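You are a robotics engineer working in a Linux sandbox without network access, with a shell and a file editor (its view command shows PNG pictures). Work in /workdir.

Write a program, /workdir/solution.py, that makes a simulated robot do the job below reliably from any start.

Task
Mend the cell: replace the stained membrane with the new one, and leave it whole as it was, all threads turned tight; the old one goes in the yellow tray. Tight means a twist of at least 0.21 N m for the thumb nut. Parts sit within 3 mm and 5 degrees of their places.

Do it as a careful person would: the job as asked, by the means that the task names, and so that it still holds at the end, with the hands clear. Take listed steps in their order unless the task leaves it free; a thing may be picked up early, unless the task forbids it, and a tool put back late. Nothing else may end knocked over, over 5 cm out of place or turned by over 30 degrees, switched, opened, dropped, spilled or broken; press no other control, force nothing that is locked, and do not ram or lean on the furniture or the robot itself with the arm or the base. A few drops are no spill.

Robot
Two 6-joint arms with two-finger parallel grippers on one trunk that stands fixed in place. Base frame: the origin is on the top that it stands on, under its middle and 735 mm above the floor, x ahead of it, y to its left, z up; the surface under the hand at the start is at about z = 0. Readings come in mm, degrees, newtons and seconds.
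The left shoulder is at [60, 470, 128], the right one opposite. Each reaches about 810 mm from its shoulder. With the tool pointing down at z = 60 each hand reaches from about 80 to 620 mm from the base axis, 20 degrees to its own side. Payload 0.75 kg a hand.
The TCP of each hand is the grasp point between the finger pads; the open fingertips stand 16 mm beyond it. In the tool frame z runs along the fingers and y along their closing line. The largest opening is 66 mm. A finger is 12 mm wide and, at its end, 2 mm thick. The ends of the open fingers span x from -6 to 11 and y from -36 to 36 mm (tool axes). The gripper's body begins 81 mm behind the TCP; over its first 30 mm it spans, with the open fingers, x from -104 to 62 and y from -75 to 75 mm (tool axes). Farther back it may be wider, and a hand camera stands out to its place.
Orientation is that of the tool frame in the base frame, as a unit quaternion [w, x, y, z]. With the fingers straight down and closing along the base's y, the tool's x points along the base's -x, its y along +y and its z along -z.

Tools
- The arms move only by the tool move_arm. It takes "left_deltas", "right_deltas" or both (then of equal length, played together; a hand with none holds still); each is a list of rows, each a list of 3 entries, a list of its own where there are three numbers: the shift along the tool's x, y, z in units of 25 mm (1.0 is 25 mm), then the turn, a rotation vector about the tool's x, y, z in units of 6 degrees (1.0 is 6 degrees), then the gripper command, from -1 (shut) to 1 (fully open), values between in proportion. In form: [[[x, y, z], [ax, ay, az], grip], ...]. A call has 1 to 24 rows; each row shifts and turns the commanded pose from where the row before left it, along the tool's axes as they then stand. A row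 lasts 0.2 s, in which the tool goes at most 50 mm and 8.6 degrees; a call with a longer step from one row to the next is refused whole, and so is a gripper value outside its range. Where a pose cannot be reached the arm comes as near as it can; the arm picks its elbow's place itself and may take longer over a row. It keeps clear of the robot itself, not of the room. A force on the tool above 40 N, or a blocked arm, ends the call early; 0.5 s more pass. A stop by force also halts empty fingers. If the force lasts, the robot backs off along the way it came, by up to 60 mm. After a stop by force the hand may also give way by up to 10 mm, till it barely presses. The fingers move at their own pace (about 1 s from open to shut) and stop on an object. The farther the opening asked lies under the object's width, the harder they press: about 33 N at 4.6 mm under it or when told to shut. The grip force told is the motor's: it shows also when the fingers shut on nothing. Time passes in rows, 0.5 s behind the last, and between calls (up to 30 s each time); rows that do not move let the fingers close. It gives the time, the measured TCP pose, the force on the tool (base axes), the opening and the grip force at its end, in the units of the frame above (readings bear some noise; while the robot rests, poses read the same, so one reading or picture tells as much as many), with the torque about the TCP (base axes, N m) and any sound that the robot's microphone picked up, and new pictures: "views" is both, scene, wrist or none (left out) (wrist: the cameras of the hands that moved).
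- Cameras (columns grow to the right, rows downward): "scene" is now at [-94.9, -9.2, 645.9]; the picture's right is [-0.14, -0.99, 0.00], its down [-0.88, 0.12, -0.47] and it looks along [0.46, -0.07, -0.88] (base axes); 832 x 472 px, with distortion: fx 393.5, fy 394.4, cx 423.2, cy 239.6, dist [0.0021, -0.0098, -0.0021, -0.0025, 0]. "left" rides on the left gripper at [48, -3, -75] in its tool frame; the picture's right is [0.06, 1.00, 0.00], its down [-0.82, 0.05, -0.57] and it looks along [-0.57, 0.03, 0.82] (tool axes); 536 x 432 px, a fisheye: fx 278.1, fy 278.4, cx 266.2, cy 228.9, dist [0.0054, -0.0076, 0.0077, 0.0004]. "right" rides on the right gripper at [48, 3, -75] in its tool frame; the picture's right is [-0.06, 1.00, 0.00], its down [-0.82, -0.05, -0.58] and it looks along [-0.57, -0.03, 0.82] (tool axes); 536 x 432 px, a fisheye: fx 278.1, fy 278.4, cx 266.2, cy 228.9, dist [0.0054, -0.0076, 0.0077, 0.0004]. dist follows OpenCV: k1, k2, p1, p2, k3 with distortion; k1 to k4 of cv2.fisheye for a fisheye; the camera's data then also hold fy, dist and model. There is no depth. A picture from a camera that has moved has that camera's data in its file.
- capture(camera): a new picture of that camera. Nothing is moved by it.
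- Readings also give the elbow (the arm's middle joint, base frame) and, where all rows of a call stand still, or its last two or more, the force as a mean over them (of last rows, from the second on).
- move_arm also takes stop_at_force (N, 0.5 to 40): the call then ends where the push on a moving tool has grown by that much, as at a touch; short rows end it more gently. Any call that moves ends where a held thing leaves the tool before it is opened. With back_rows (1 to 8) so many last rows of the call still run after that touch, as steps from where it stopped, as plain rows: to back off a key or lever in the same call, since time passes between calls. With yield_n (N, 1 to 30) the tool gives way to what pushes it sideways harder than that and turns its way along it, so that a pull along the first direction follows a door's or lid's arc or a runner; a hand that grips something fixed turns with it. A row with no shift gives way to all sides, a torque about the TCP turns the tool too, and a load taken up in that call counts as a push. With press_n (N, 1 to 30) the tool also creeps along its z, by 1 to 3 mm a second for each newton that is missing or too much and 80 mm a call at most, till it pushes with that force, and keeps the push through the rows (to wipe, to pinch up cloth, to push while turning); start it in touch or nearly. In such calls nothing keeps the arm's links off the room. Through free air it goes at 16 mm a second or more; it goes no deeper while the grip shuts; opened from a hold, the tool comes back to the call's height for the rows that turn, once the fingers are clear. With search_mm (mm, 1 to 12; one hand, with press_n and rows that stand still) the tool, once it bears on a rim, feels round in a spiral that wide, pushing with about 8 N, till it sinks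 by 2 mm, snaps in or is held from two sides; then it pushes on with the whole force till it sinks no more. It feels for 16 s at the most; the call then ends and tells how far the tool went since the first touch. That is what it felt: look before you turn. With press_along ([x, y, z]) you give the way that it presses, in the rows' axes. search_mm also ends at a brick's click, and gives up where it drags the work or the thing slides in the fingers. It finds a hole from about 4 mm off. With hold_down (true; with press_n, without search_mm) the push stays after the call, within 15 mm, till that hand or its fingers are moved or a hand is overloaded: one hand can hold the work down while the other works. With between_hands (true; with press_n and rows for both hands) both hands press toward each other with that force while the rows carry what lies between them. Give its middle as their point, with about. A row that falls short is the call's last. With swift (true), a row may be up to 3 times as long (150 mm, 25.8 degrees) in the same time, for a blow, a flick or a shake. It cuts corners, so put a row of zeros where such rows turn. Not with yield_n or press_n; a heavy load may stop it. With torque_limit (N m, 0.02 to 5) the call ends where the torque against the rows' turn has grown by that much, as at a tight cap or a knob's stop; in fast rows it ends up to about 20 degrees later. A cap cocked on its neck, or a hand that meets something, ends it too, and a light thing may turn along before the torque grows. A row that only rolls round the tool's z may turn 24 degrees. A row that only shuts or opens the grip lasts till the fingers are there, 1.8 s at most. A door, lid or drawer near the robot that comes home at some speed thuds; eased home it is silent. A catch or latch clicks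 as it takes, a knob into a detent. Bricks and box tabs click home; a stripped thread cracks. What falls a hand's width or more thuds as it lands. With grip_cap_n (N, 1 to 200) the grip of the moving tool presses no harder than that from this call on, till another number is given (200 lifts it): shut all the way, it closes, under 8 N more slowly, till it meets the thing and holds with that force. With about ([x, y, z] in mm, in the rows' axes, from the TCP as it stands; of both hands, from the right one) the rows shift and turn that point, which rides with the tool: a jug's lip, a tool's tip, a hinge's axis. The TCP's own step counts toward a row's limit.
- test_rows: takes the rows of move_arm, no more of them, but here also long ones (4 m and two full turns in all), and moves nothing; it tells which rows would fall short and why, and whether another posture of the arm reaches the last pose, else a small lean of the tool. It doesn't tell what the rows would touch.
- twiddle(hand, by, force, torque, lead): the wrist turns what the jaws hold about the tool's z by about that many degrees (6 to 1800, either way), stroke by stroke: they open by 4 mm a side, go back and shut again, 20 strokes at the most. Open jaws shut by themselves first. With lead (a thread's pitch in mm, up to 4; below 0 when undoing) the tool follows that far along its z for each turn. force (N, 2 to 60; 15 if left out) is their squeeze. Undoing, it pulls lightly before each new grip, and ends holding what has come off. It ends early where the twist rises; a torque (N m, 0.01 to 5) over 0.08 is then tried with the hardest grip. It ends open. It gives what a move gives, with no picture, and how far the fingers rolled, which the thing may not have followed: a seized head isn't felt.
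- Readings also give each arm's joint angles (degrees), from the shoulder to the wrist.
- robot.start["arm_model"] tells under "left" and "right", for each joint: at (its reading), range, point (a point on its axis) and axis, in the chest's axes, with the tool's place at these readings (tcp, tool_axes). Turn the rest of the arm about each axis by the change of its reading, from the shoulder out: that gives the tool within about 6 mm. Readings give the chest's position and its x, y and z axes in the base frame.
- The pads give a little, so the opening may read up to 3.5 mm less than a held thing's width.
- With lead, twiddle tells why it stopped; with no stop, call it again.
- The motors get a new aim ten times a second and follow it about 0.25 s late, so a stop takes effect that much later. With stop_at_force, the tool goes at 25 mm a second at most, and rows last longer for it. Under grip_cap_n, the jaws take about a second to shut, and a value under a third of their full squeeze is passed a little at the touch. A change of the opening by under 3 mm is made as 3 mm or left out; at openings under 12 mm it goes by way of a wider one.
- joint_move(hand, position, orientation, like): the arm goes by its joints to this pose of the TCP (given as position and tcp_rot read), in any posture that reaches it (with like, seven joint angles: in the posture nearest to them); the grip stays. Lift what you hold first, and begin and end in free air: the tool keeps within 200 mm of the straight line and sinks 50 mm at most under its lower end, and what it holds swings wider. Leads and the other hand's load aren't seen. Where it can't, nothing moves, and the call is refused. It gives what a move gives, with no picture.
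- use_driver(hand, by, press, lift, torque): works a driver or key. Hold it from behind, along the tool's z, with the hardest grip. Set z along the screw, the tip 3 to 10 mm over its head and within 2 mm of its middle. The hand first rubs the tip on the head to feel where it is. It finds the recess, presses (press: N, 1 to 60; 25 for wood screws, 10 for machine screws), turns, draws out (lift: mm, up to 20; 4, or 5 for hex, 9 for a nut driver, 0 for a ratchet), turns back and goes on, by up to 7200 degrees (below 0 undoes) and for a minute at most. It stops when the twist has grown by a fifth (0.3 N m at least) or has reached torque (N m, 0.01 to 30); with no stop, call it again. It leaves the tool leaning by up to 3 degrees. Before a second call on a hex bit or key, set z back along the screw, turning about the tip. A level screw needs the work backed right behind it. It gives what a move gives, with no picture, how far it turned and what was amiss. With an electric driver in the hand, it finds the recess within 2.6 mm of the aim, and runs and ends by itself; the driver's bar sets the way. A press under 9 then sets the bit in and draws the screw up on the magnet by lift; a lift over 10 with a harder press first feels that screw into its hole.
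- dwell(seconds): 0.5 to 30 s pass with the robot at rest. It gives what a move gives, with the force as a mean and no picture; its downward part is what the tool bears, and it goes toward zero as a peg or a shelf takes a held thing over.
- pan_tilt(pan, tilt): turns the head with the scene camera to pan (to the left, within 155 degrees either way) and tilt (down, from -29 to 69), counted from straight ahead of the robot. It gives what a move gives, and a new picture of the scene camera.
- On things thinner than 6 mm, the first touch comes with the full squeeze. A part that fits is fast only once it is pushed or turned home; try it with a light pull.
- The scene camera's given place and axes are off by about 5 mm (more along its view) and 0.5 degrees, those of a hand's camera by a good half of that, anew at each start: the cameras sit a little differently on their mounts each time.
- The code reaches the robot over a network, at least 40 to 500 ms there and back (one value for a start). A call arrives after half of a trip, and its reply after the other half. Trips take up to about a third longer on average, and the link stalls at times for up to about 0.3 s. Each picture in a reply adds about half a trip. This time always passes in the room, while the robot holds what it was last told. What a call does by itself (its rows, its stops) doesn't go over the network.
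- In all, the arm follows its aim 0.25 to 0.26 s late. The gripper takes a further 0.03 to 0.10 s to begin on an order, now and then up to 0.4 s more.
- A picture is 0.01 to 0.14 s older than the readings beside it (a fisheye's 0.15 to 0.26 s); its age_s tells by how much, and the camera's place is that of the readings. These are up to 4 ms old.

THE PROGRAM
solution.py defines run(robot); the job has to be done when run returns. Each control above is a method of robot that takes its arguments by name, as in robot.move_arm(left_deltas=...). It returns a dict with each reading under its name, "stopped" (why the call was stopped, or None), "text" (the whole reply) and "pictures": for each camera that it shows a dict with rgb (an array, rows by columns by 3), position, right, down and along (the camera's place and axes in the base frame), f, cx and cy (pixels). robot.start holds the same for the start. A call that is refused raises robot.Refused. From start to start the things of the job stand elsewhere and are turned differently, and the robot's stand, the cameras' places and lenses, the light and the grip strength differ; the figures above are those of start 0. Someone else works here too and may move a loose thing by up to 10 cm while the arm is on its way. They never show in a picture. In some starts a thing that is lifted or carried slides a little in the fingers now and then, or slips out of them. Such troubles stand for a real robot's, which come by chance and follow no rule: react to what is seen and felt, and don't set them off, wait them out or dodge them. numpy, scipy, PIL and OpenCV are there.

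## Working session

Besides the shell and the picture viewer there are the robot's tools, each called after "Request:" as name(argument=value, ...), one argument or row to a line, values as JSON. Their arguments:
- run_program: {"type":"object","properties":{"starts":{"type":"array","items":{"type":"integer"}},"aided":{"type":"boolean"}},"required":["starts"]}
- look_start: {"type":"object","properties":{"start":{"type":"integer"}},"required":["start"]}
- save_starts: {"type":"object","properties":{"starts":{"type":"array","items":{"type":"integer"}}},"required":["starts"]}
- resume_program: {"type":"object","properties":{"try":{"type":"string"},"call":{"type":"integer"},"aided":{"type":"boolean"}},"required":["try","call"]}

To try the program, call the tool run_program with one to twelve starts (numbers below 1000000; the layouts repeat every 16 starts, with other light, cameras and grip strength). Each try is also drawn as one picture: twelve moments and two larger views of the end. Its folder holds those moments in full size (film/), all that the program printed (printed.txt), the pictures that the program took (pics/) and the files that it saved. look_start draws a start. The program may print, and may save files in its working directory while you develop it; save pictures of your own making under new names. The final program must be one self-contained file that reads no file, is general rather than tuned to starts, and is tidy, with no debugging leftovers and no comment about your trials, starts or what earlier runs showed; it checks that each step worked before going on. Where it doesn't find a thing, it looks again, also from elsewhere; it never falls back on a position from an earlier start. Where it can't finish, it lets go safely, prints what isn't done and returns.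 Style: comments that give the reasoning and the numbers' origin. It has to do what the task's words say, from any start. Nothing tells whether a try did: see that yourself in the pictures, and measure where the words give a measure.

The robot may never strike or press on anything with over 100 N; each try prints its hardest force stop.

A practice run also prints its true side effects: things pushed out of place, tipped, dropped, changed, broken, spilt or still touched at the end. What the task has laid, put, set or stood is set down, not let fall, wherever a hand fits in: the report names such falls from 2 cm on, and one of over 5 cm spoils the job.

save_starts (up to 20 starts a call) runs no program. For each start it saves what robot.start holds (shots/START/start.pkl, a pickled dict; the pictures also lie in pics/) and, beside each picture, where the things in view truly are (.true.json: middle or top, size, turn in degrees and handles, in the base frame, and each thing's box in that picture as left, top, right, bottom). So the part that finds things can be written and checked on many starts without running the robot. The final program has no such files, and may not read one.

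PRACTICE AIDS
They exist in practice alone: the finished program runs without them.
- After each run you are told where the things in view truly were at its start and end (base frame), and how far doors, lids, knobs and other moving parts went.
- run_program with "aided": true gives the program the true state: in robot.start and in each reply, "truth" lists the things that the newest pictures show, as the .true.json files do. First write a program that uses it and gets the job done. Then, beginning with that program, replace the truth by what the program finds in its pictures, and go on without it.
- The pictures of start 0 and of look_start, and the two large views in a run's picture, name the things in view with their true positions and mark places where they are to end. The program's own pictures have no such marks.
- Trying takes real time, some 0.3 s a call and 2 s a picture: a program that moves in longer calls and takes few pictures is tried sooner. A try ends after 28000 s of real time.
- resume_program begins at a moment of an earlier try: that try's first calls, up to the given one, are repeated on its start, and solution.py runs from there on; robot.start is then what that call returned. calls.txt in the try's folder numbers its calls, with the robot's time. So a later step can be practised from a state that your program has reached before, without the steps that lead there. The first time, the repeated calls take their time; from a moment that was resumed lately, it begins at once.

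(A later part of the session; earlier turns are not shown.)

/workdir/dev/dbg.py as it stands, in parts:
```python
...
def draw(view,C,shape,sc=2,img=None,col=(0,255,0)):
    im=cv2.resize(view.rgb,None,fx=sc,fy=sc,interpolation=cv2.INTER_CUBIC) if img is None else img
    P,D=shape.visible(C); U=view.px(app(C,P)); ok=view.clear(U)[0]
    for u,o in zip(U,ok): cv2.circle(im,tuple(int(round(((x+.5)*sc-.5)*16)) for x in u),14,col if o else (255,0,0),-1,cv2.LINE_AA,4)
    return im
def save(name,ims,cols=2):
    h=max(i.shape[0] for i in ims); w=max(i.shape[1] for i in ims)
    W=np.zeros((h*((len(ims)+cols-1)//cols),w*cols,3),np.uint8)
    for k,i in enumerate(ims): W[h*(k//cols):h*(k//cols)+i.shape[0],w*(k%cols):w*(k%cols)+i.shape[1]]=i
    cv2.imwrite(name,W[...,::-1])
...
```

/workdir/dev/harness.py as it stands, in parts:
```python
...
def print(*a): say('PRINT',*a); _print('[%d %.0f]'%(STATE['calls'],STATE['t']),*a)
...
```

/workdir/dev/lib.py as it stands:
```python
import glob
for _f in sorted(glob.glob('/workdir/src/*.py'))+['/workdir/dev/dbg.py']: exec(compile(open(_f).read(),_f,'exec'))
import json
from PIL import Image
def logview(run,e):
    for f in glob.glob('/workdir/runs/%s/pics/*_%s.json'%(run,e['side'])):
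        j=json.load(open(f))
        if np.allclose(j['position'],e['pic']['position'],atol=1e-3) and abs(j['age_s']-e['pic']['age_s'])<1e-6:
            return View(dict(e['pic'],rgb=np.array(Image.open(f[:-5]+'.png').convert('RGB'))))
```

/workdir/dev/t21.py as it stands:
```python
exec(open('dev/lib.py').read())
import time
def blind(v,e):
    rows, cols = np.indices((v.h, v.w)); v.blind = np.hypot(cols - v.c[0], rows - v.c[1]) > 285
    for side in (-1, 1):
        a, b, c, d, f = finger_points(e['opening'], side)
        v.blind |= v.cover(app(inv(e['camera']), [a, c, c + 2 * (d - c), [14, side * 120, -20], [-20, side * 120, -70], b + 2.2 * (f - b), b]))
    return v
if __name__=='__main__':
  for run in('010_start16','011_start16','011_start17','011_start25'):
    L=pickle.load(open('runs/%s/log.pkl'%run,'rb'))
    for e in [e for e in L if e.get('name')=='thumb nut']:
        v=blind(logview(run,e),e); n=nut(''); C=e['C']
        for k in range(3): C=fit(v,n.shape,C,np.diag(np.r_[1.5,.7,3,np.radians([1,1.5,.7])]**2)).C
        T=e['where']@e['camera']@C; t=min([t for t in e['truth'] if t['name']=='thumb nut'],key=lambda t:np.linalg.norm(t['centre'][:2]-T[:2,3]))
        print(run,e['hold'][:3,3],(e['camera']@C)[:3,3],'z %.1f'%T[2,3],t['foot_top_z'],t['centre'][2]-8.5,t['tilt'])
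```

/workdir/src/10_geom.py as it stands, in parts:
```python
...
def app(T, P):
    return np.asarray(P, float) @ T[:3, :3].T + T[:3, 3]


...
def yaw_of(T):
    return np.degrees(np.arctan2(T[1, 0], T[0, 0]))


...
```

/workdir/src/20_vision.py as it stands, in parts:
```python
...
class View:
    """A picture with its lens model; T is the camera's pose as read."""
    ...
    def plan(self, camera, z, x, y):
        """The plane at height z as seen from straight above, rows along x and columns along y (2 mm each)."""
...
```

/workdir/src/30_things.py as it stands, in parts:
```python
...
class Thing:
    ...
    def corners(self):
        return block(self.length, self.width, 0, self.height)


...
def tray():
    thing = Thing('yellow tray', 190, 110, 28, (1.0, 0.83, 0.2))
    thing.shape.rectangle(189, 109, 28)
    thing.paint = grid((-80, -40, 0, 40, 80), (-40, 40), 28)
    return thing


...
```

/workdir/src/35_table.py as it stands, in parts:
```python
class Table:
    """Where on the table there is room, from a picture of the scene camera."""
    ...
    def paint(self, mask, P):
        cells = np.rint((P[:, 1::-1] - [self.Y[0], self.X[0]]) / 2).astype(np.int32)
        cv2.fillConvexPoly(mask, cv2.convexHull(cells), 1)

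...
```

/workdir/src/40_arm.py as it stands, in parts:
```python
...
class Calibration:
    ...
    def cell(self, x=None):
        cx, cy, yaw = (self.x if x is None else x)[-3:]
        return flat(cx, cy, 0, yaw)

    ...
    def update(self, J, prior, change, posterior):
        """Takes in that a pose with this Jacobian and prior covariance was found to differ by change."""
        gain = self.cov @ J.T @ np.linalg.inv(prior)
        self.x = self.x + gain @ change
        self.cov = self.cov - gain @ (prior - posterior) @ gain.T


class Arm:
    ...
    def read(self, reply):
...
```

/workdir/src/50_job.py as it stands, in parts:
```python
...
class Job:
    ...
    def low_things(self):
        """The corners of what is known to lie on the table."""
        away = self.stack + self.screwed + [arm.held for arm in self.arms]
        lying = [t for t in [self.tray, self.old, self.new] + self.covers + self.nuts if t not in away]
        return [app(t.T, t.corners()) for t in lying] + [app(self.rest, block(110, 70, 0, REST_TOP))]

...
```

```bash
cd /workdir; ls runs/013_start6 runs/013_start6/film; tail -12 runs/013_start6/calls.txt; awk '/STEP 13/{f=1} f' runs/013_start2/log.txt | tail -n +70 | head -30 | cut -c1-230; cat runs/013_start7/printed.txt | head; ls runs/013_start6/pics | tail -8
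```

```text
runs/013_start6:
calls.txt
ck_0.pkl
ck_1.pkl
ck_10.pkl
ck_11.pkl
ck_12.pkl
ck_13.pkl
ck_2.pkl
ck_3.pkl
ck_4.pkl
ck_5.pkl
ck_6.pkl
ck_7.pkl
ck_8.pkl
ck_9.pkl
film
film.png
log.pkl
log.txt
pics
printed.txt
solution.py

runs/013_start6/film:
00_0s.png
01_41s.png
02_83s.png
03_139s.png
04_211s.png
05_313s.png
06_482s.png
07_508s.png
08_574s.png
09_707s.png
10_872s.png
11_1052s.png
507 1038.9 s move_arm
508 1039.8 s move_arm
509 1041.0 s move_arm
510 1042.5 s move_arm
511 1043.7 s move_arm
512 1044.9 s move_arm
513 1046.0 s move_arm
514 1047.2 s move_arm
515 1048.3 s move_arm
516 1049.5 s move_arm
517 1050.7 s move_arm
518 1051.8 s move_arm
[540 1390]     play 12 held [-0.7 -0.3 95.2] [-0.4  0.3 -0.2] F [  6.8 -11.2   4.8] M [ 0.11  0.09 -0.04]
[541 1394]     play 12 held [ 0.8  1.2 95.4] [ 0.   0.1 -0. ] F [ 0.3  0.9 -2.1] M [-0.05  0.05 -0.07]
[542 1397]     play 12 held [ 1.   1.3 95.2] [ 0.1 -0.2 -0.2] F [-2.7  4.7 -1. ] M [0.03 0.05 0.04]
[543 1400]     play 12 held [-2.3 -0.7 95.3] [-0.2  0.3 -0.2] F [ 2.6 -4.4  1.5] M [0.02 0.14 0.01]
[543 1400]   shake 91.5 False
[545 1406]   roll -196 -> -164.3 at [309.3 -13.6 118.4] F [ 2.3 -4.3  1.5] Mz -0.12 open 26.8
[546 1410]   roll 329 -> 163.4 at [309.3 -14.8 117.5] F [ 2.8 -7.   4.5] Mz 0.13 open 26.8
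[549 1416]   roll -164 -> 0.7 at [308.7 -13.3 144.9] F [ 3.3 -6.4  2.5] Mz -0.12 open 26.8
[551 1418]   measure first thumb nut OK q 0.77 m 0.00 [-0.1  0.  -0.2] [ 0.1 -0.1 -0. ] at [311.  -35.4 118.4] true [312.0, -36.0] z118.0 yaw -94.0 tilt 1
[551 1418]   look cell OK q 0.62 n 149 chi 1 [ 0.3  0.1 -0.2] [-0.1 -0.  -0. ] [309.2 -64.6  -0.2]
[557 1438]   settle False 5 err [ 0.9 -0.7 -2.3] [-0.  -0.1 -0.1] trim [ 0.6 -0.4  3.6] [-0.2 -0.4 -0.2]
[558 1441]     play 12 held [-0.4 -0.  97.3] [-0.2  0.3 -0. ] F [-3.4  5.8 -1.2] M [-0.1   0.01  0.02]
[559 1444]     play 12 held [-0.8 -0.7 95.3] [-0.4  0.3 -0. ] F [ 1.8 -4.5  0.8] M [-0.12  0.    0.05]
[560 1448]     play 12 held [-0.   0.2 95.9] [-0.2  0.3 -0.2] F [ 4.4 -7.6  3.1] M [0.01 0.15 0.03]
[561 1451]     play 12 held [-0.  1. 95.] [0.  0.1 0.1] F [-0.1 -0.8  1.3] M [0.09 0.1  0.03]
[562 1455]     play 12 held [ 1.7  1.3 92.5] [ 0.3 -0.5 -0. ] F [-0.6  1.  -2. ] M [ 0.01 -0.05  0.06]
[562 1455]   shake 91.5 True
[564 1462] STOPPED stopped in row 9 (left hand): the held thing left the tool; the commanded pose is now the measured one
[564 1462] PRINT Trouble while trying to screw on the first thumb nut: stopped in row 9 (left hand): the held thing left the tool; the commanded pose is now the measured one.
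[564 1462] RECOVER after 
[565 1463]   jaws 0 -> 0.0 16.3 at [324.5  -4.6 117.4] F [ 3.9 -8.1  2.7] Mz -0.05
[566 1465]   jaws 12.0 -> 11.7 0.1 at [330.    0.2 118.5] F [-3.7  8.4 -3.1] Mz -0.04
[567 1467] PRINT Trouble while trying to screw on the first thumb nut: lost the first thumb nut.
[567 1467] RECOVER after 
[568 1468]   jaws 24.0 -> 24.0 0.1 at [331.7  -1.6 140.1] F [ 0.8 -0.2  2. ] Mz -0.01
[569 1470] PRINT Trouble while trying to screw on the first thumb nut: lost the first thumb nut.
[569 1470] RECOVER after 
[570 1472]   jaws 36.0 -> 36.0 0.1 at [332.2  -2.3 146.5] F [ 1.8 -3.5  1.7] Mz 0.03
[571 1473] PRINT Trouble while trying to screw on the first thumb nut: lost the first thumb nut.
[571 1473] RECOVER after 
[235 513] Trouble while trying to take off the seal frame: stopped in row 8 (left hand): the held thing left the tool; the commanded pose is now the measured one.
[238 518] Trouble while trying to take off the seal frame: lost the seal frame.
[240 521] Trouble while trying to take off the seal frame: lost the seal frame.
[242 523] Trouble while trying to take off the seal frame: lost the seal frame.
[244 526] Trouble while trying to take off the seal frame: lost the seal frame.
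[246 529] Trouble while trying to take off the seal frame: lost the seal frame.
[246 529] Not done: take off the seal frame; lay the stained membrane in the tray; put on the new membrane; put on the seal frame; put on the feed spacer; put on the cover block; put on the clamp plate; screw on the first thumb nut; screw on the second thumb nut; tighten the first thumb nut; tighten the second thumb nut; see that the stained membrane is still in the tray; take the hands away.
537_left.json
537_left.png
539_left.json
539_left.png
547_left.json
547_left.png
549_left.json
549_left.png
```

View /workdir/runs/013_start6/film.png

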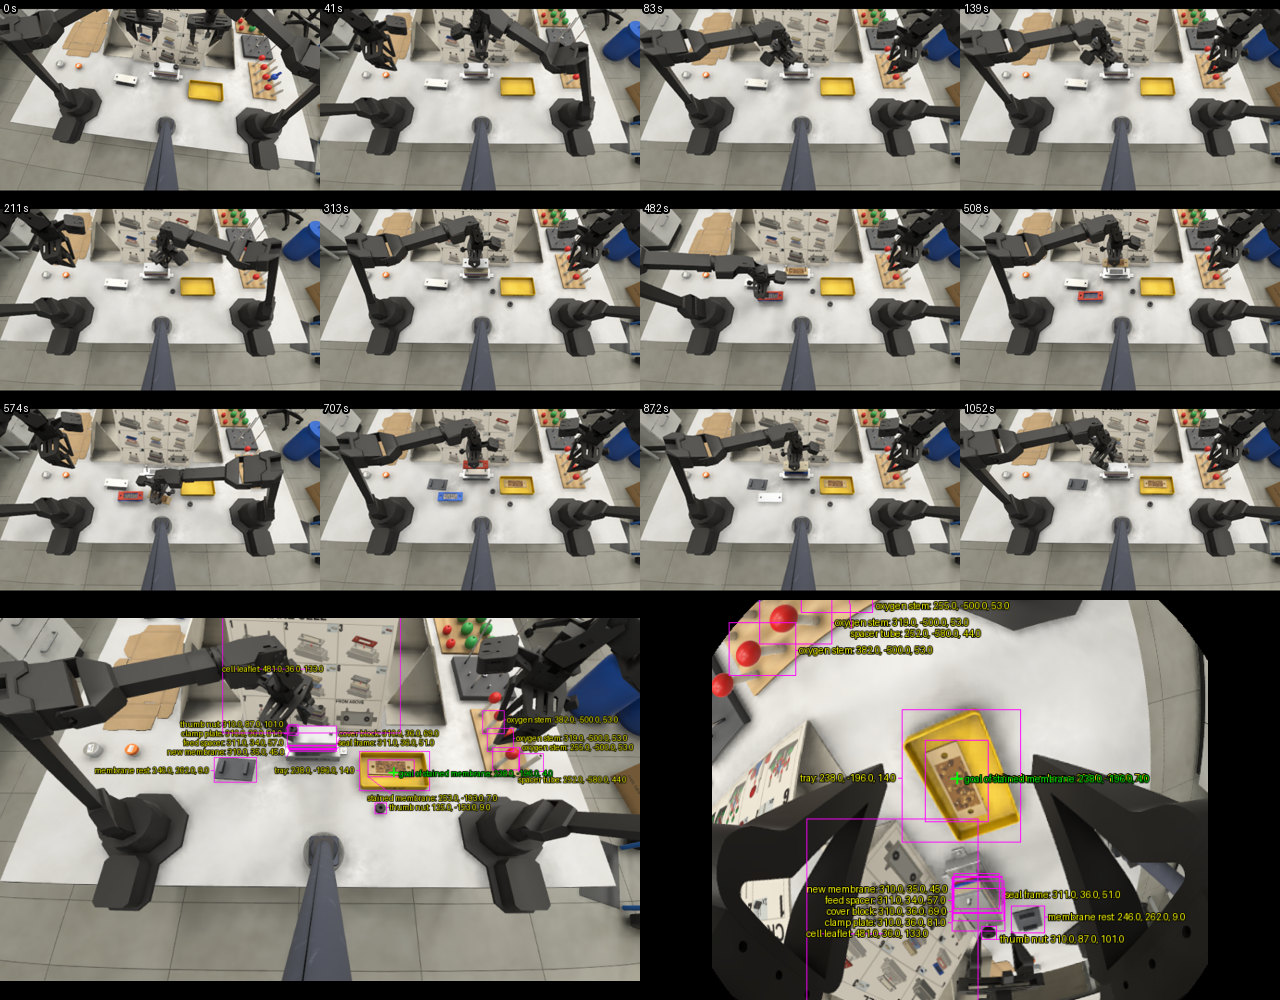

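```bash
cd /workdir; awk '/STEP 13/{f=1} f' runs/013_start9/log.txt | cut -c1-200 | grep -v -E "look thing|spot" | head -130
```

```text
[457 1128] STEP 13 screw on the first thumb nut
[468 1155]   settle True 4 err [ 1.2 -0.2 -0.2] [ 0.2 -0.1  0.2] trim [0.2 1.9 1.6] [-0.3 -0.4 -0.2]
[469 1156]   jaws 0 -> 26.5 33.1 at [301.2 213.6  22.8] F [ 0.5  0.8 -0.3] Mz 0.0
[471 1158]   measure first thumb nut OK q 0.76 m 0.00 [ 0.3 -0.1  0.1] [ 0.5 -1.5 -0. ] at [301.7 213.5  36.9] true [303.0, 212.0] z37.0 yaw -147.0 tilt 0
[473 1163]   measure first thumb nut OK q 0.74 m 0.00 [0.2 0.1 0.1] [ 0.4 -0.3  0. ] at [307.4  67.7 113.4] true [310.0, 67.0] z112.0 yaw -147.0 tilt 1
[473 1163]   look cell OK q 0.67 n 149 chi 2 [ 0.   0.5 -0.1] [ 0.   0.  -0.1] [307.3  35.2  -0.1]
[476 1172]   settle True 2 err [-0.1 -0.4 -0.6] [ 0.   0.2 -0. ] trim [0.6 0.9 5. ] [-1.  -0.7 -0.2]
[477 1175]     play 12 held [-2.  -1.2 95.9] [-0.4  0.5 -0.2] F [ 2.3 -3.8  3. ] M [0.18 0.03 0.05]
[478 1178]     play 12 held [-1.6 -1.  95.7] [-0.5  0.6 -0.1] F [ 3.3 -5.5  2. ] M [-0.05 -0.08  0.08]
[479 1182]     play 12 held [ 0.6 -0.3 93.4] [ 0.1 -0.2  0. ] F [-0.4  1.9 -2.4] M [-0.18 -0.01 -0.03]
[479 1182]   shake 91.5 True
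[481 1188]   roll -194 -> -164.0 at [307.7  88.3 116.5] F [ 1.3 -1.3  3.3] Mz -0.09 open 26.5
[482 1192]   roll 329 -> 163.1 at [307.7  87.9 114.9] F [ 2.2 -4.1  2. ] Mz 0.12 open 26.5
[485 1196]   jaws 40 -> 40.5 0.0 at [308.5  86.8 113.7] F [ 4.3 -5.3  2.2] Mz 0.13
[486 1200]   roll -329 -> -164.1 at [308.5  87.  113.5] F [ 3.9 -4.4  1.1] Mz -0.12 open 40.5
[487 1201]   jaws 0 -> 26.5 33.0 at [308.   87.1 113.5] F [-0.6  1.1  0.4] Mz -0.13
[488 1210]   roll 330 -> 164.2 at [308.2  87.4 112.9] F [ 1.9 -3.4 -1.4] Mz 0.14 open 26.2
[489 1211]   jaws 40 -> 40.5 0.0 at [308.7  87.8 112.7] F [ 1.  -1.6 -1.3] Mz 0.1
[490 1215]   roll -330 -> -163.6 at [307.9  88.8 112.2] F [ 1.3 -0.6 -0.5] Mz -0.1 open 40.5
[491 1217]   jaws 0 -> 26.9 32.8 at [307.6  88.1 112.4] F [ 2.5 -3.8  1.3] Mz -0.12
[492 1225]   roll 330 -> 164.7 at [307.4  88.  112.1] F [ 0.5 -1.6 -0.3] Mz 0.16 open 26.9
[493 1227]   jaws 40 -> 39.8 0.1 at [307.6  87.9 112.1] F [ 3.3 -5.2  0.6] Mz 0.12
[494 1231]   roll -330 -> -163.6 at [307.6  88.5 112.9] F [ 2.6 -1.6 -0.9] Mz -0.1 open 39.8
[495 1232]   jaws 0 -> 26.5 33.1 at [307.6  88.  112.9] F [ 3.7 -5.7  1.5] Mz -0.12
[496 1242]   roll 330 -> 164.6 at [307.6  87.8 112.5] F [-1.1  2.9  0.3] Mz 0.2 open 26.5
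[497 1244]   jaws 40 -> 40.5 0.0 at [307.8  87.7 112.5] F [ 2.  -3.5  0. ] Mz 0.16
[498 1247]   roll -330 -> -164.0 at [307.8  88.1 112.4] F [ 1.6 -0.1 -0.2] Mz -0.12 open 40.5
[499 1249]   jaws 0 -> 26.2 33.4 at [307.9  87.6 112.3] F [ 2.2 -4.2  1.3] Mz -0.02
[500 1257]   roll 330 -> 164.7 at [308.   87.7 112.1] F [ 1.6 -0.8  1.1] Mz 0.13 open 26.5
[501 1259]   jaws 40 -> 40.5 0.1 at [308.3  88.4 112.2] F [ 0.1  0.8 -1.7] Mz 0.11
[502 1263]   roll -330 -> -163.8 at [308.2  88.  112.4] F [ 1.7 -3.6 -0.7] Mz -0.08 open 40.5
[503 1264]   jaws 0 -> 26.9 33.0 at [307.8  87.4 112.3] F [ 3.3 -5.   0.9] Mz -0.07
[504 1273]   roll 330 -> 164.6 at [308.   87.5 112. ] F [-0.5  0.7 -0.4] Mz 0.12 open 26.9
[505 1275]   jaws 40 -> 39.8 0.1 at [308.3  88.  112. ] F [-0.2  0.  -1.2] Mz 0.04
[506 1279]   roll -330 -> -163.6 at [307.7  88.  112. ] F [ 2.5 -2.9 -0.9] Mz -0.08 open 39.8
[507 1280]   jaws 0 -> 26.5 32.7 at [307.7  87.5 111.8] F [ 4.9 -8.2  2.2] Mz -0.1
[508 1288] STOPPED stopped in row 19 (left hand): the torque grew by the amount asked; the commanded pose is now the measured one
[508 1288]   roll 330 -> 63.6 at [311.6  92.5 111.6] F [ 1.8 -0.1  3.2] Mz -0.46 open 25.5
[509 1290]   jaws 40 -> 40.5 0.1 at [309.5  90.  111.8] F [-1.2  4.2 -2.2] Mz -0.11
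[510 1292] STEP 14 screw on the second thumb nut
[521 1318]   settle True 3 err [ 1.2  0.9 -0.4] [ 0.2 -0.1 -0. ] trim [1.4 0.3 1.2] [ 0.5  0.5 -0.2]
[522 1320]   jaws 0 -> 26.9 32.5 at [190.1 -46.1  22.9] F [0.2 4.  0.7] Mz 0.0
[524 1322]   measure second thumb nut OK q 0.67 m 0.00 [-0.4  0.1 -0.2] [-0.5 -0.5 -0. ] at [189.4 -45.   38.4] true [193.0, -45.0] z39.0 yaw -88.0 tilt 0
[526 1326]   measure second thumb nut OK q 0.74 m 0.00 [ 0.1 -0.  -0.2] [-0.4 -1.  -0. ] at [305.1   5.8 116.4] true [308.0, 6.0] z115.0 yaw -88.0 tilt 0
[526 1326]   look cell OK q 0.72 n 173 chi 1 [ 0.3  0.3 -0.3] [-0.  0.  0.] [307.5  35.4  -0.2]
[529 1335]   settle True 2 err [-0.1 -0.5 -0.1] [ 0.2 -0.  -0.1] trim [1.9 0.3 3.6] [ 0.6 -0.1 -0.1]
[530 1338]     play 12 held [-0.9 -0.3 95.6] [-0.   0.2  0. ] F [ 1.8  2.3 -0.3] M [ 0.06 -0.11  0.  ]
[531 1342]     play 12 held [ 0.8  0.1 93.1] [ 0.1 -0.1  0.2] F [-1.5 -2.  -1.3] M [ 0.11  0.08 -0.01]
[531 1342]   shake 91.5 True
[533 1347]   roll -140 -> -164.6 at [306.2 -17.2 117.1] F [1.4 2.  1.8] Mz -0.12 open 26.9
[534 1351]   roll 330 -> 163.7 at [306.6 -17.2 115.9] F [2.4 4.1 1.3] Mz 0.08 open 26.9
[537 1356]   jaws 40 -> 39.8 0.0 at [307.5 -15.3 114.5] F [4.8 9.5 1.5] Mz 0.01
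[538 1360]   roll -329 -> -164.2 at [307.5 -15.4 114.4] F [4.2 9.  1.3] Mz -0.09 open 39.8
[539 1361]   jaws 0 -> 26.5 32.9 at [307.9 -16.2 113.5] F [3.9 7.6 1.3] Mz -0.09
[540 1372]   roll 330 -> 164.8 at [306.8 -15.7 112.8] F [-4.2 -8.7 -1.8] Mz 0.16 open 26.5
[541 1374]   jaws 40 -> 40.5 0.1 at [306.  -17.  113.5] F [-1.5 -5.2 -1.6] Mz 0.1
[542 1378]   roll -330 -> -163.8 at [305.6 -16.6 113.8] F [1.8 4.6 0. ] Mz -0.09 open 40.5
[543 1379]   jaws 0 -> 26.5 33.0 at [306.6 -17.3 113.9] F [1.7 2.1 0.1] Mz -0.12
[544 1389]   roll 330 -> 164.9 at [306.7 -17.4 113.3] F [3.1 5.2 0.1] Mz 0.13 open 26.2
[545 1391]   jaws 40 -> 40.5 0.0 at [306.7 -17.1 113.3] F [ 2.1  1.  -0.5] Mz 0.1
[546 1395]   roll -330 -> -163.9 at [307.4 -16.5 113.3] F [3.9 6.4 0.2] Mz -0.07 open 40.5
[547 1396]   jaws 0 -> 26.9 33.2 at [307.2 -16.8 113. ] F [ 1.9  5.  -0.5] Mz -0.03
[548 1404]   roll 330 -> 164.2 at [306.6 -17.  112.6] F [-2.3 -4.2  0.3] Mz 0.14 open 26.9
[549 1406]   jaws 40 -> 39.8 0.0 at [305.7 -18.3 112.7] F [-3.3 -6.3 -3.1] Mz 0.09
[550 1410]   roll -330 -> -164.0 at [305.7 -17.2 113.2] F [-1.2 -1.9 -1.6] Mz -0.14 open 39.8
[551 1411]   jaws 0 -> 26.5 33.3 at [306.6 -17.3 113.3] F [4.8 8.1 2. ] Mz -0.11
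[552 1420]   roll 330 -> 165.1 at [306.5 -17.3 112.8] F [-3.4 -5.   0.1] Mz 0.14 open 26.5
[553 1422]   jaws 40 -> 40.5 0.0 at [305.7 -16.5 113. ] F [ 0.9  0.8 -0.8] Mz 0.08
[554 1426]   roll -330 -> -164.0 at [305.7 -17.  113.9] F [-5.1 -9.2 -3.4] Mz -0.11 open 40.5
[555 1427]   jaws 0 -> 26.2 32.8 at [306.7 -17.1 114.2] F [-0.7 -0.9 -0.7] Mz -0.15
[556 1436]   roll 330 -> 164.5 at [306.5 -17.2 113.5] F [0.4 1.7 0. ] Mz 0.12 open 26.2
[557 1438]   jaws 40 -> 40.5 0.1 at [306.2 -15.9 113.6] F [ 3.6  7.4 -0.3] Mz 0.08
[558 1442]   roll -330 -> -164.2 at [306.  -17.  114.2] F [-4.  -8.5 -3.5] Mz -0.09 open 40.5
[559 1443]   jaws 0 -> 26.9 33.3 at [306.7 -17.5 114.5] F [-4.6 -8.3  0.4] Mz -0.11
[560 1450] STOPPED stopped in row 16 (right hand): the torque grew by the amount asked; the commanded pose is now the measured one
[560 1450]   roll 330 -> 42.1 at [306.8 -17.4 114.2] F [2.  3.2 2.1] Mz -0.26 open 26.9
[561 1452]   jaws 40 -> 39.8 0.0 at [307.2 -17.  113.3] F [1.8 3.3 1.1] Mz -0.11
[562 1454] STEP 15 tighten the first thumb nut
[572 1484]   settle False 6 err [-0.3  1.2  0.7] [ 0.2  0.  -0. ] trim [3.4 2.2 1.3] [ 0.3 -0.3 -0.9]
[573 1485]   roll -30 -> -0.8 at [308.3  85.8 108.7] F [ 0.9 -2.2 -1. ] Mz -0.13 open 40.5
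[574 1487]   roll 3 -> 1.0 at [308.2  85.9 108.8] F [ 0.2 -3.1 -0.2] Mz 0.13 open 40.5
[575 1488]   roll 3 -> 3.9 at [308.3  85.9 108.9] F [-1.4  0.4 -1.4] Mz 0.1 open 40.5
[576 1490]   roll 3 -> 7.1 at [308.6  86.5 109.2] F [-2.4  3.8 -0.7] Mz 0.1 open 40.5
[577 1491]   roll 3 -> 10.1 at [308.8  86.2 109.3] F [-1.  -0.7 -1.1] Mz 0.18 open 40.5
[578 1493]   jaws 0 -> 26.5 33.4 at [308.4  85.8 109.5] F [ 2.  -4.1  1.1] Mz 0.16
[579 1495]   roll 2 -> 11.3 at [308.3  85.9 109.5] F [-2.   1.4 -0.1] Mz 0.47 open 26.2
[580 1496]   roll 2 -> 13.4 at [308.2  86.2 109.5] F [ 1.7 -3.3  1.1] Mz 0.38 open 26.5
[581 1498]   roll 2 -> 15.3 at [308.2  86.  109.5] F [ 0.4 -2.1 -0.7] Mz 0.38 open 26.5
[582 1499]   roll 2 -> 17.2 at [308.2  85.7 109.5] F [-2.8  3.5  0.1] Mz 0.38 open 26.5
[583 1501]   roll 2 -> 19.3 at [308.1  86.1 109.6] F [-3.9  3.5 -0.1] Mz 0.54 open 26.5
[584 1502]   roll 2 -> 21.1 at [308.1  85.8 109.6] F [ 2.1 -5.5  0.4] Mz 0.56 open 26.5
[585 1504]   jaws 40 -> 39.4 0.0 at [308.2  86.7 109.6] F [ 1.  -1.7 -0.1] Mz 0.11
[586 1506] STEP 16 tighten the second thumb nut
[595 1533]   settle True 5 err [-0.   0.2  0.8] [-0.1 -0.   0.3] trim [-0.2 -0.2  1.6] [ 0.2 -0.1 -0.7]
[596 1534]   roll -30 -> -54.4 at [306.5 -19.1 108. ] F [ 0.1  0.5 -0.8] Mz -0.09 open 42.8
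[597 1536]   roll 3 -> -52.5 at [306.9 -17.5 107.8] F [5.  8.3 1.2] Mz 0.11 open 42.8
[598 1537]   roll 3 -> -49.3 at [307.6 -16.8 107.6] F [5.5 9.8 1.7] Mz 0.12 open 42.8
[599 1539]   roll 3 -> -46.5 at [307.2 -17.7 107.5] F [ 1.6  3.6 -0.6] Mz 0.11 open 42.8
[600 1540]   roll 3 -> -43.5 at [306.9 -17.7 107.5] F [3.2 6.6 1.3] Mz 0.08 open 42.8
[601 1542]   jaws 0 -> 26.5 33.1 at [307.3 -18.  107.5] F [-2.5 -5.  -0.6] Mz 0.09
[602 1543]   roll 2 -> -41.7 at [307.3 -18.1 107.5] F [-3.  -5.9 -0.3] Mz 0.23 open 26.5
[603 1545]   roll 2 -> -39.5 at [307.3 -18.  107.5] F [-1.1 -2.9 -0.2] Mz 0.25 open 26.5
[604 1546]   roll 2 -> -37.8 at [307.3 -18.  107.6] F [5.7 9.6 0.2] Mz 0.31 open 26.5
[605 1548]   roll 2 -> -35.8 at [307.2 -18.1 107.5] F [ -4.4 -10.8  -2.2] Mz 0.32 open 26.5
[606 1550]   roll 2 -> -33.9 at [307.2 -18.  107.6] F [ 6.6 10.9  2.4] Mz 0.35 open 26.5
[607 1551]   roll 2 -> -31.9 at [307.1 -18.  107.6] F [-1.1 -4.1  0.3] Mz 0.35 open 26.5
[608 1552]   roll 2 -> -30.0 at [307.1 -18.1 107.7] F [5.  8.4 0.9] Mz 0.37 open 26.5
[609 1554]   roll 2 -> -28.0 at [307.1 -18.2 107.5] F [-0.6 -2.7  0.2] Mz 0.46 open 26.5
[610 1556]   roll 2 -> -26.2 at [307.1 -18.2 107.6] F [4.8 8.9 0.5] Mz 0.42 open 26.5
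[611 1557]   roll 2 -> -23.9 at [307.1 -18.  107.6] F [4.9 9.9 2.6] Mz 0.39 open 26.5
[612 1558]   roll 2 -> -21.9 at [306.8 -18.3 107.8] F [-3.8 -8.4 -1.2] Mz 0.46 open 26.5
[613 1560]   roll 2 -> -20.4 at [306.8 -18.1 107.9] F [2.7 3.6 0.4] Mz 0.44 open 26.5
[614 1561]   jaws 40 -> 40.5 0.1 at [306.6 -18.2 107.9] F [ 2.3  2.7 -0.1] Mz 0.11
[615 1563] STEP 17 see that the stained membrane is still in the tray
[629 1600]   settle True 2 err [-0.1 -0.7 -0.5] [-0.2  0.1 -0.1] trim [3.5 4.6 0.9] [ 0.5 -0.  -0.7]
[630 1602]   jaws 0 -> 46.9 32.3 at [217.4 103.9  21.8] F [-0.4  0.8 -0.8] Mz 0.1
[632 1604]   measure stained membrane OK q 0.90 m 0.00 [-0.4 -0.1  0.9] [ 0.4 -0.2  0.2] at [218.3  98.9  43.6] true [220.0, 97.0] z42.0 yaw -94.0 tilt 0
[634 1608]   measure stained membrane OK q 0.88 m 0.00 [0.  0.  0.2] [ 0.3 -0.3  0.1] at [286.8  42.2 118.1] true [289.0, 42.0] z117.0 yaw -95.0 tilt 0
[636 1614]   measure stained membrane OK q 0.83 m 0.00 [-0.1 -0.  -0.2] [ 0.1  0.4 -0.1] at [209.  104.9  38.3] true [211.0, 103.0] z37.0 yaw -96.0 tilt 1
[640 1626]   settle True 3 err [ 0.2 -0.3  0.6] [0.1 0.1 0.1] trim [ 2.5  6.  -2. ] [ 0.7  0.1 -1. ]
[642 1633]   lower 2 [-4.  -1.8  1. ] [-0.4  0.8 -0.1] F [ 1.1 -1.4  9.2]
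[644 1636]   jaws 58 -> 57.8 0.0 at [211.2 102.7  22.1] F [-1.3  4.   1. ] Mz 0.0
[646 1638] STEP 18 take the hands away
[647 1642] PRINT The cell is mended.
```

```bash
cd /workdir; cat > dev/ck.py <<'EOF'
exec(open('dev/t21.py').read().split("if __name__")[0])
def restore(path):
    root,seen,k,calls=pickle.load(open('/workdir/runs/'+path,'rb')); objs={i:object.__new__(globals()[v[0]]) for i,v in seen.items()}
    def build(o):
        if isinstance(o,tuple) and len(o)==2 and isinstance(o[0],str) and o[0]=='REF': return objs[o[1]]
        if isinstance(o,(list,tuple)): return type(o)(build(v) for v in o)
        if isinstance(o,dict): return {n:build(v) for n,v in o.items()}
        return o
    for i,v in seen.items(): objs[i].__dict__.update(build(v[1]))
    return build(root)
def picview(f):
    j=json.load(open(f[:-4]+'.json')); return View(dict(j,rgb=np.array(Image.open(f).convert('RGB'))))
def showtable(view,camera,t,places=()):
    img,seen=view.plan(camera,0,Table.X,Table.Y); img=img.copy()
    img[t.taken>0]=img[t.taken>0]*0.6+np.array([0,0,255])*.4
    img[t.tall>0]=img[t.tall>0]*0.5+np.array([255,0,0])*.5
    for th,T in places:
        m=np.zeros(t.taken.shape,np.uint8); t.paint(m,app(T,th.corners())); img[m>0]=img[m>0]*.4+np.array([0,255,0])*.6
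    return np.ascontiguousarray(img[::-1,::-1]).astype(np.uint8)
EOF
cat > dev/t23.py <<'EOF'
exec(open('dev/ck.py').read())
ims=[]
for s,k in ((3,7),(10,8),(6,7)):
    job=restore('013_start%d/ck_%d.pkl'%(s,k)); print(s,{n:(T[:2,3],round(yaw_of(T))) for n,(t,T) in job.places.items()})
    fs=sorted(glob.glob('runs/013_start%d/pics/*_scene.png'%s)); 
    f0=[f for f in fs if int(f.split('/')[-1][:3])<40][-1]
    for f in (f0,fs[-1] if s!=6 else fs[-2]):
        v=picview(f); cam=job.scene_fix@v.T; t=Table(v,cam,job.cal.cell(),job.low_things())
        ims.append(showtable(v,cam,t,job.places.values()))
save('pics/m.png',ims,2)
EOF
python3 dev/t23.py
```

```text
3 {}
10 {'between': (array([164., -66.]), 90)}
6 {'between': (array([166.,  34.]), 90)}
```

View /workdir/pics/m.png

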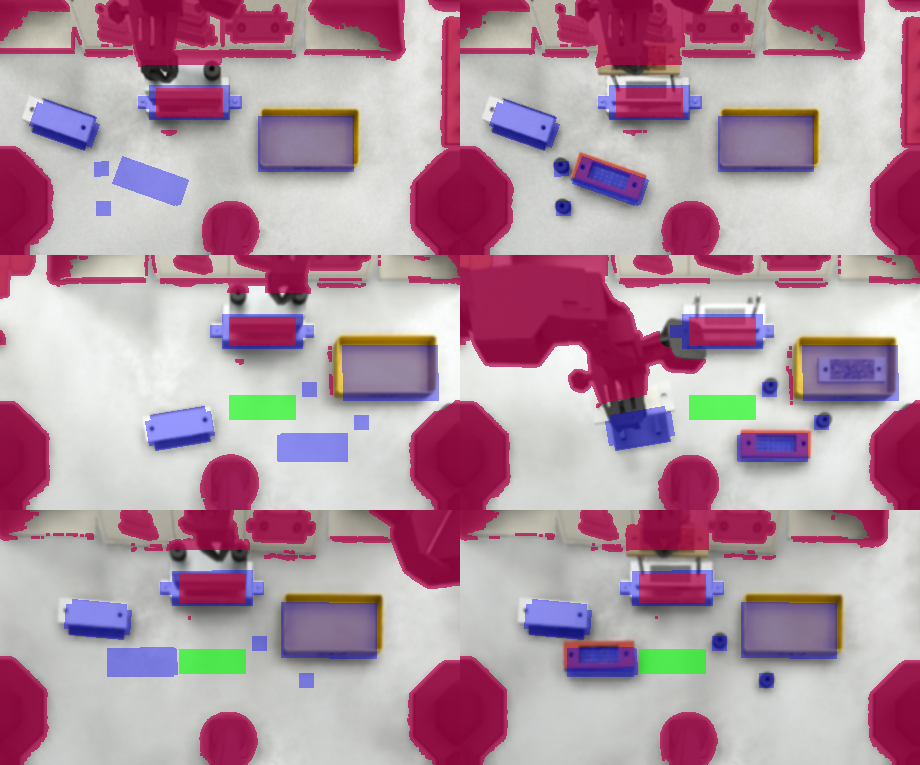

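```bash
cd /workdir; for s in 1 2 3 4 6 9 10; do grep -A1 "spot yellow" runs/013_start$s/log.txt | grep -v "^--" | cut -c1-170 | sed "s/^/$s /"; done; cat > dev/t24.py <<'EOF'
exec(open('dev/ck.py').read())
ims=[]
for s in (1,6,9,10):
    L=pickle.load(open('runs/013_start%d/log.pkl'%s,'rb'))
    calls=[int(l.split()[0][1:]) for l in open('runs/013_start%d/log.txt'%s) if 'spot yellow' in l][1:2]
    for e in L:
        if e['call'] in calls and e['tag']=='thing':
            v=blind(logview('013_start%d'%s,e),e); ims.append(draw(v,e['C'],tray().shape,sc=1.5))
save('pics/m.png',ims,2)
EOF
python3 dev/t24.py
```

```text
1 [4 10]   spot yellow tray 0.64 (0.00) [ 184.6 -194.8   -1.6] yaw 90.3 z 0 true [180.0, -200.0] z0.0 yaw -90.0 tilt 0
1 [5 13]   spot new membrane 0.58 (0.13) [104.3 154.6   0.5] yaw 94.0 z 0 true [93.0, 150.0] z18.0 yaw -86.0 tilt 0
1 [270 587]   spot yellow tray 0.80 (0.80) [ 199.3 -213.8    1.3] yaw 90.5 z 0 true [180.0, -200.0] z0.0 yaw -90.0 tilt 0
1 [270 587]   look thing OK q 0.87 n 23 chi 0 [0.  0.9 0. ] [ 0.   0.  -0.5] [ 198.4 -213.8    0. ]
2 [4 12]   spot yellow tray 0.68 (0.39) [ 230.3 -297.7   -1.1] yaw 90.1 z 0 true [230.0, -300.0] z0.0 yaw -90.0 tilt 0
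2 [5 15]   spot new membrane 0.68 (0.09) [134.3  49.8  17.6] yaw 121.5 z 18 true [132.0, 50.0] z18.0 yaw -59.0 tilt 0
2 [249 600]   spot yellow tray 0.83 (0.80) [ 244.5 -284.3    0. ] yaw 89.0 z 0 true [230.0, -300.0] z0.0 yaw -90.0 tilt 0
2 [249 600]   look thing OK q 0.85 n 23 chi 0 [-0.  0.  0.] [-0.  -0.   0.4] [ 244.5 -284.3    0. ]
3 [4 11]   spot yellow tray 0.60 (0.00) [ 181.2 -146.8   -1.4] yaw 90.0 z 0 
3 [5 14]   spot new membrane 0.72 (0.12) [219.6 336.3  17.7] yaw 70.5 z 18 true [215.0, 335.0] z18.0 yaw -109.0 tilt 0
4 [4 10]   spot yellow tray 0.68 (0.00) [ 228.4 -196.2   -1.4] yaw 90.0 z 0 true [230.0, -200.0] z0.0 yaw -90.0 tilt 0
4 [5 13]   spot new membrane 0.56 (0.10) [234.9 324.1   0.2] yaw 77.5 z 0 true [223.0, 315.0] z18.0 yaw -102.0 tilt 0
4 [298 669]   spot yellow tray 0.84 (0.70) [ 243.6 -230.     0.1] yaw 89.8 z 0 true [230.0, -200.0] z0.0 yaw -90.0 tilt 0
4 [298 669]   look thing OK q 0.86 n 22 chi 0 [0.  0.1 0. ] [ 0.   0.  -0.1] [ 243.6 -230.     0. ]
6 [4 10]   spot yellow tray 0.72 (0.42) [ 228.8 -194.6   -0.8] yaw 89.6 z 0 true [230.0, -200.0] z0.0 yaw -90.0 tilt 0
6 [5 12]   spot new membrane 0.69 (0.11) [250.1 267.   18. ] yaw 85.2 z 18 true [246.0, 262.0] z18.0 yaw -94.0 tilt 0
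6 [300 582]   spot yellow tray 0.85 (0.33) [ 249.1 -200.5   -0.4] yaw 89.6 z 0 true [230.0, -200.0] z0.0 yaw -90.0 tilt 0
6 [300 582]   look thing OK q 0.86 n 21 chi 0 [ 0.  -0.3 -0. ] [-0.   0.  -0.1] [ 249.3 -200.5   -0. ]
9 [4 11]   spot yellow tray 0.66 (0.00) [203.6  73.5  -1.8] yaw 85.2 z 0 
9 [5 14]   spot new membrane 0.71 (0.20) [315.6 329.   18. ] yaw 67.4 z 18 true [306.0, 328.0] z18.0 yaw -112.0 tilt 0
9 [275 657]   spot yellow tray 0.76 (0.74) [213.5 103.    0.5] yaw 85.6 z 0 true [197.0, 75.0] z0.0 yaw -94.0 tilt 0
9 [275 657]   look thing OK q 0.90 n 22 chi 0 [-0.   0.3  0. ] [ 0.   0.  -0.3] [213.2 103.    0. ]
9 [618 1571]   spot yellow tray 0.44 (0.00) [200.4  76.6  -1.4] yaw 84.4 z 0 true [201.0, 74.0] z0.0 yaw -95.0 tilt 0
9 [618 1571]   look thing OK q 0.78 n 77 chi 18 [-2.1  2.2 -1.6] [ 0.1 -0.7 -0.1] [198.1  74.8  -1.5]
9 [634 1608]   spot yellow tray 0.90 (0.74) [209.6 102.9   0.2] yaw 83.6 z 0 true [208.0, 75.0] z0.0 yaw -96.0 tilt 0
9 [634 1608]   look thing OK q 0.98 n 23 chi 0 [ 0.   0.1 -0. ] [-0.   0.  -0.1] [209.5 102.9  -0. ]
10 [4 11]   spot yellow tray 0.70 (0.37) [ 233.5 -303.5    0. ] yaw 90.1 z 0 true [230.0, -300.0] z0.0 yaw -90.0 tilt 0
10 [5 14]   spot new membrane 0.68 (0.00) [120.7  94.8  17.8] yaw 99.2 z 18 true [117.0, 100.0] z18.0 yaw -81.0 tilt 0
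10 [250 525]   spot yellow tray 0.31 (0.28) [ 233.8 -321.9   -0.2] yaw 90.7 z 0 true [230.0, -300.0] z0.0 yaw -90.0 tilt 0
10 [250 525]   look thing OK q 0.95 n 25 chi 0 [0.  0.6 0. ] [-0.  -0.  -0.4] [ 233.2 -322.     0. ]
```

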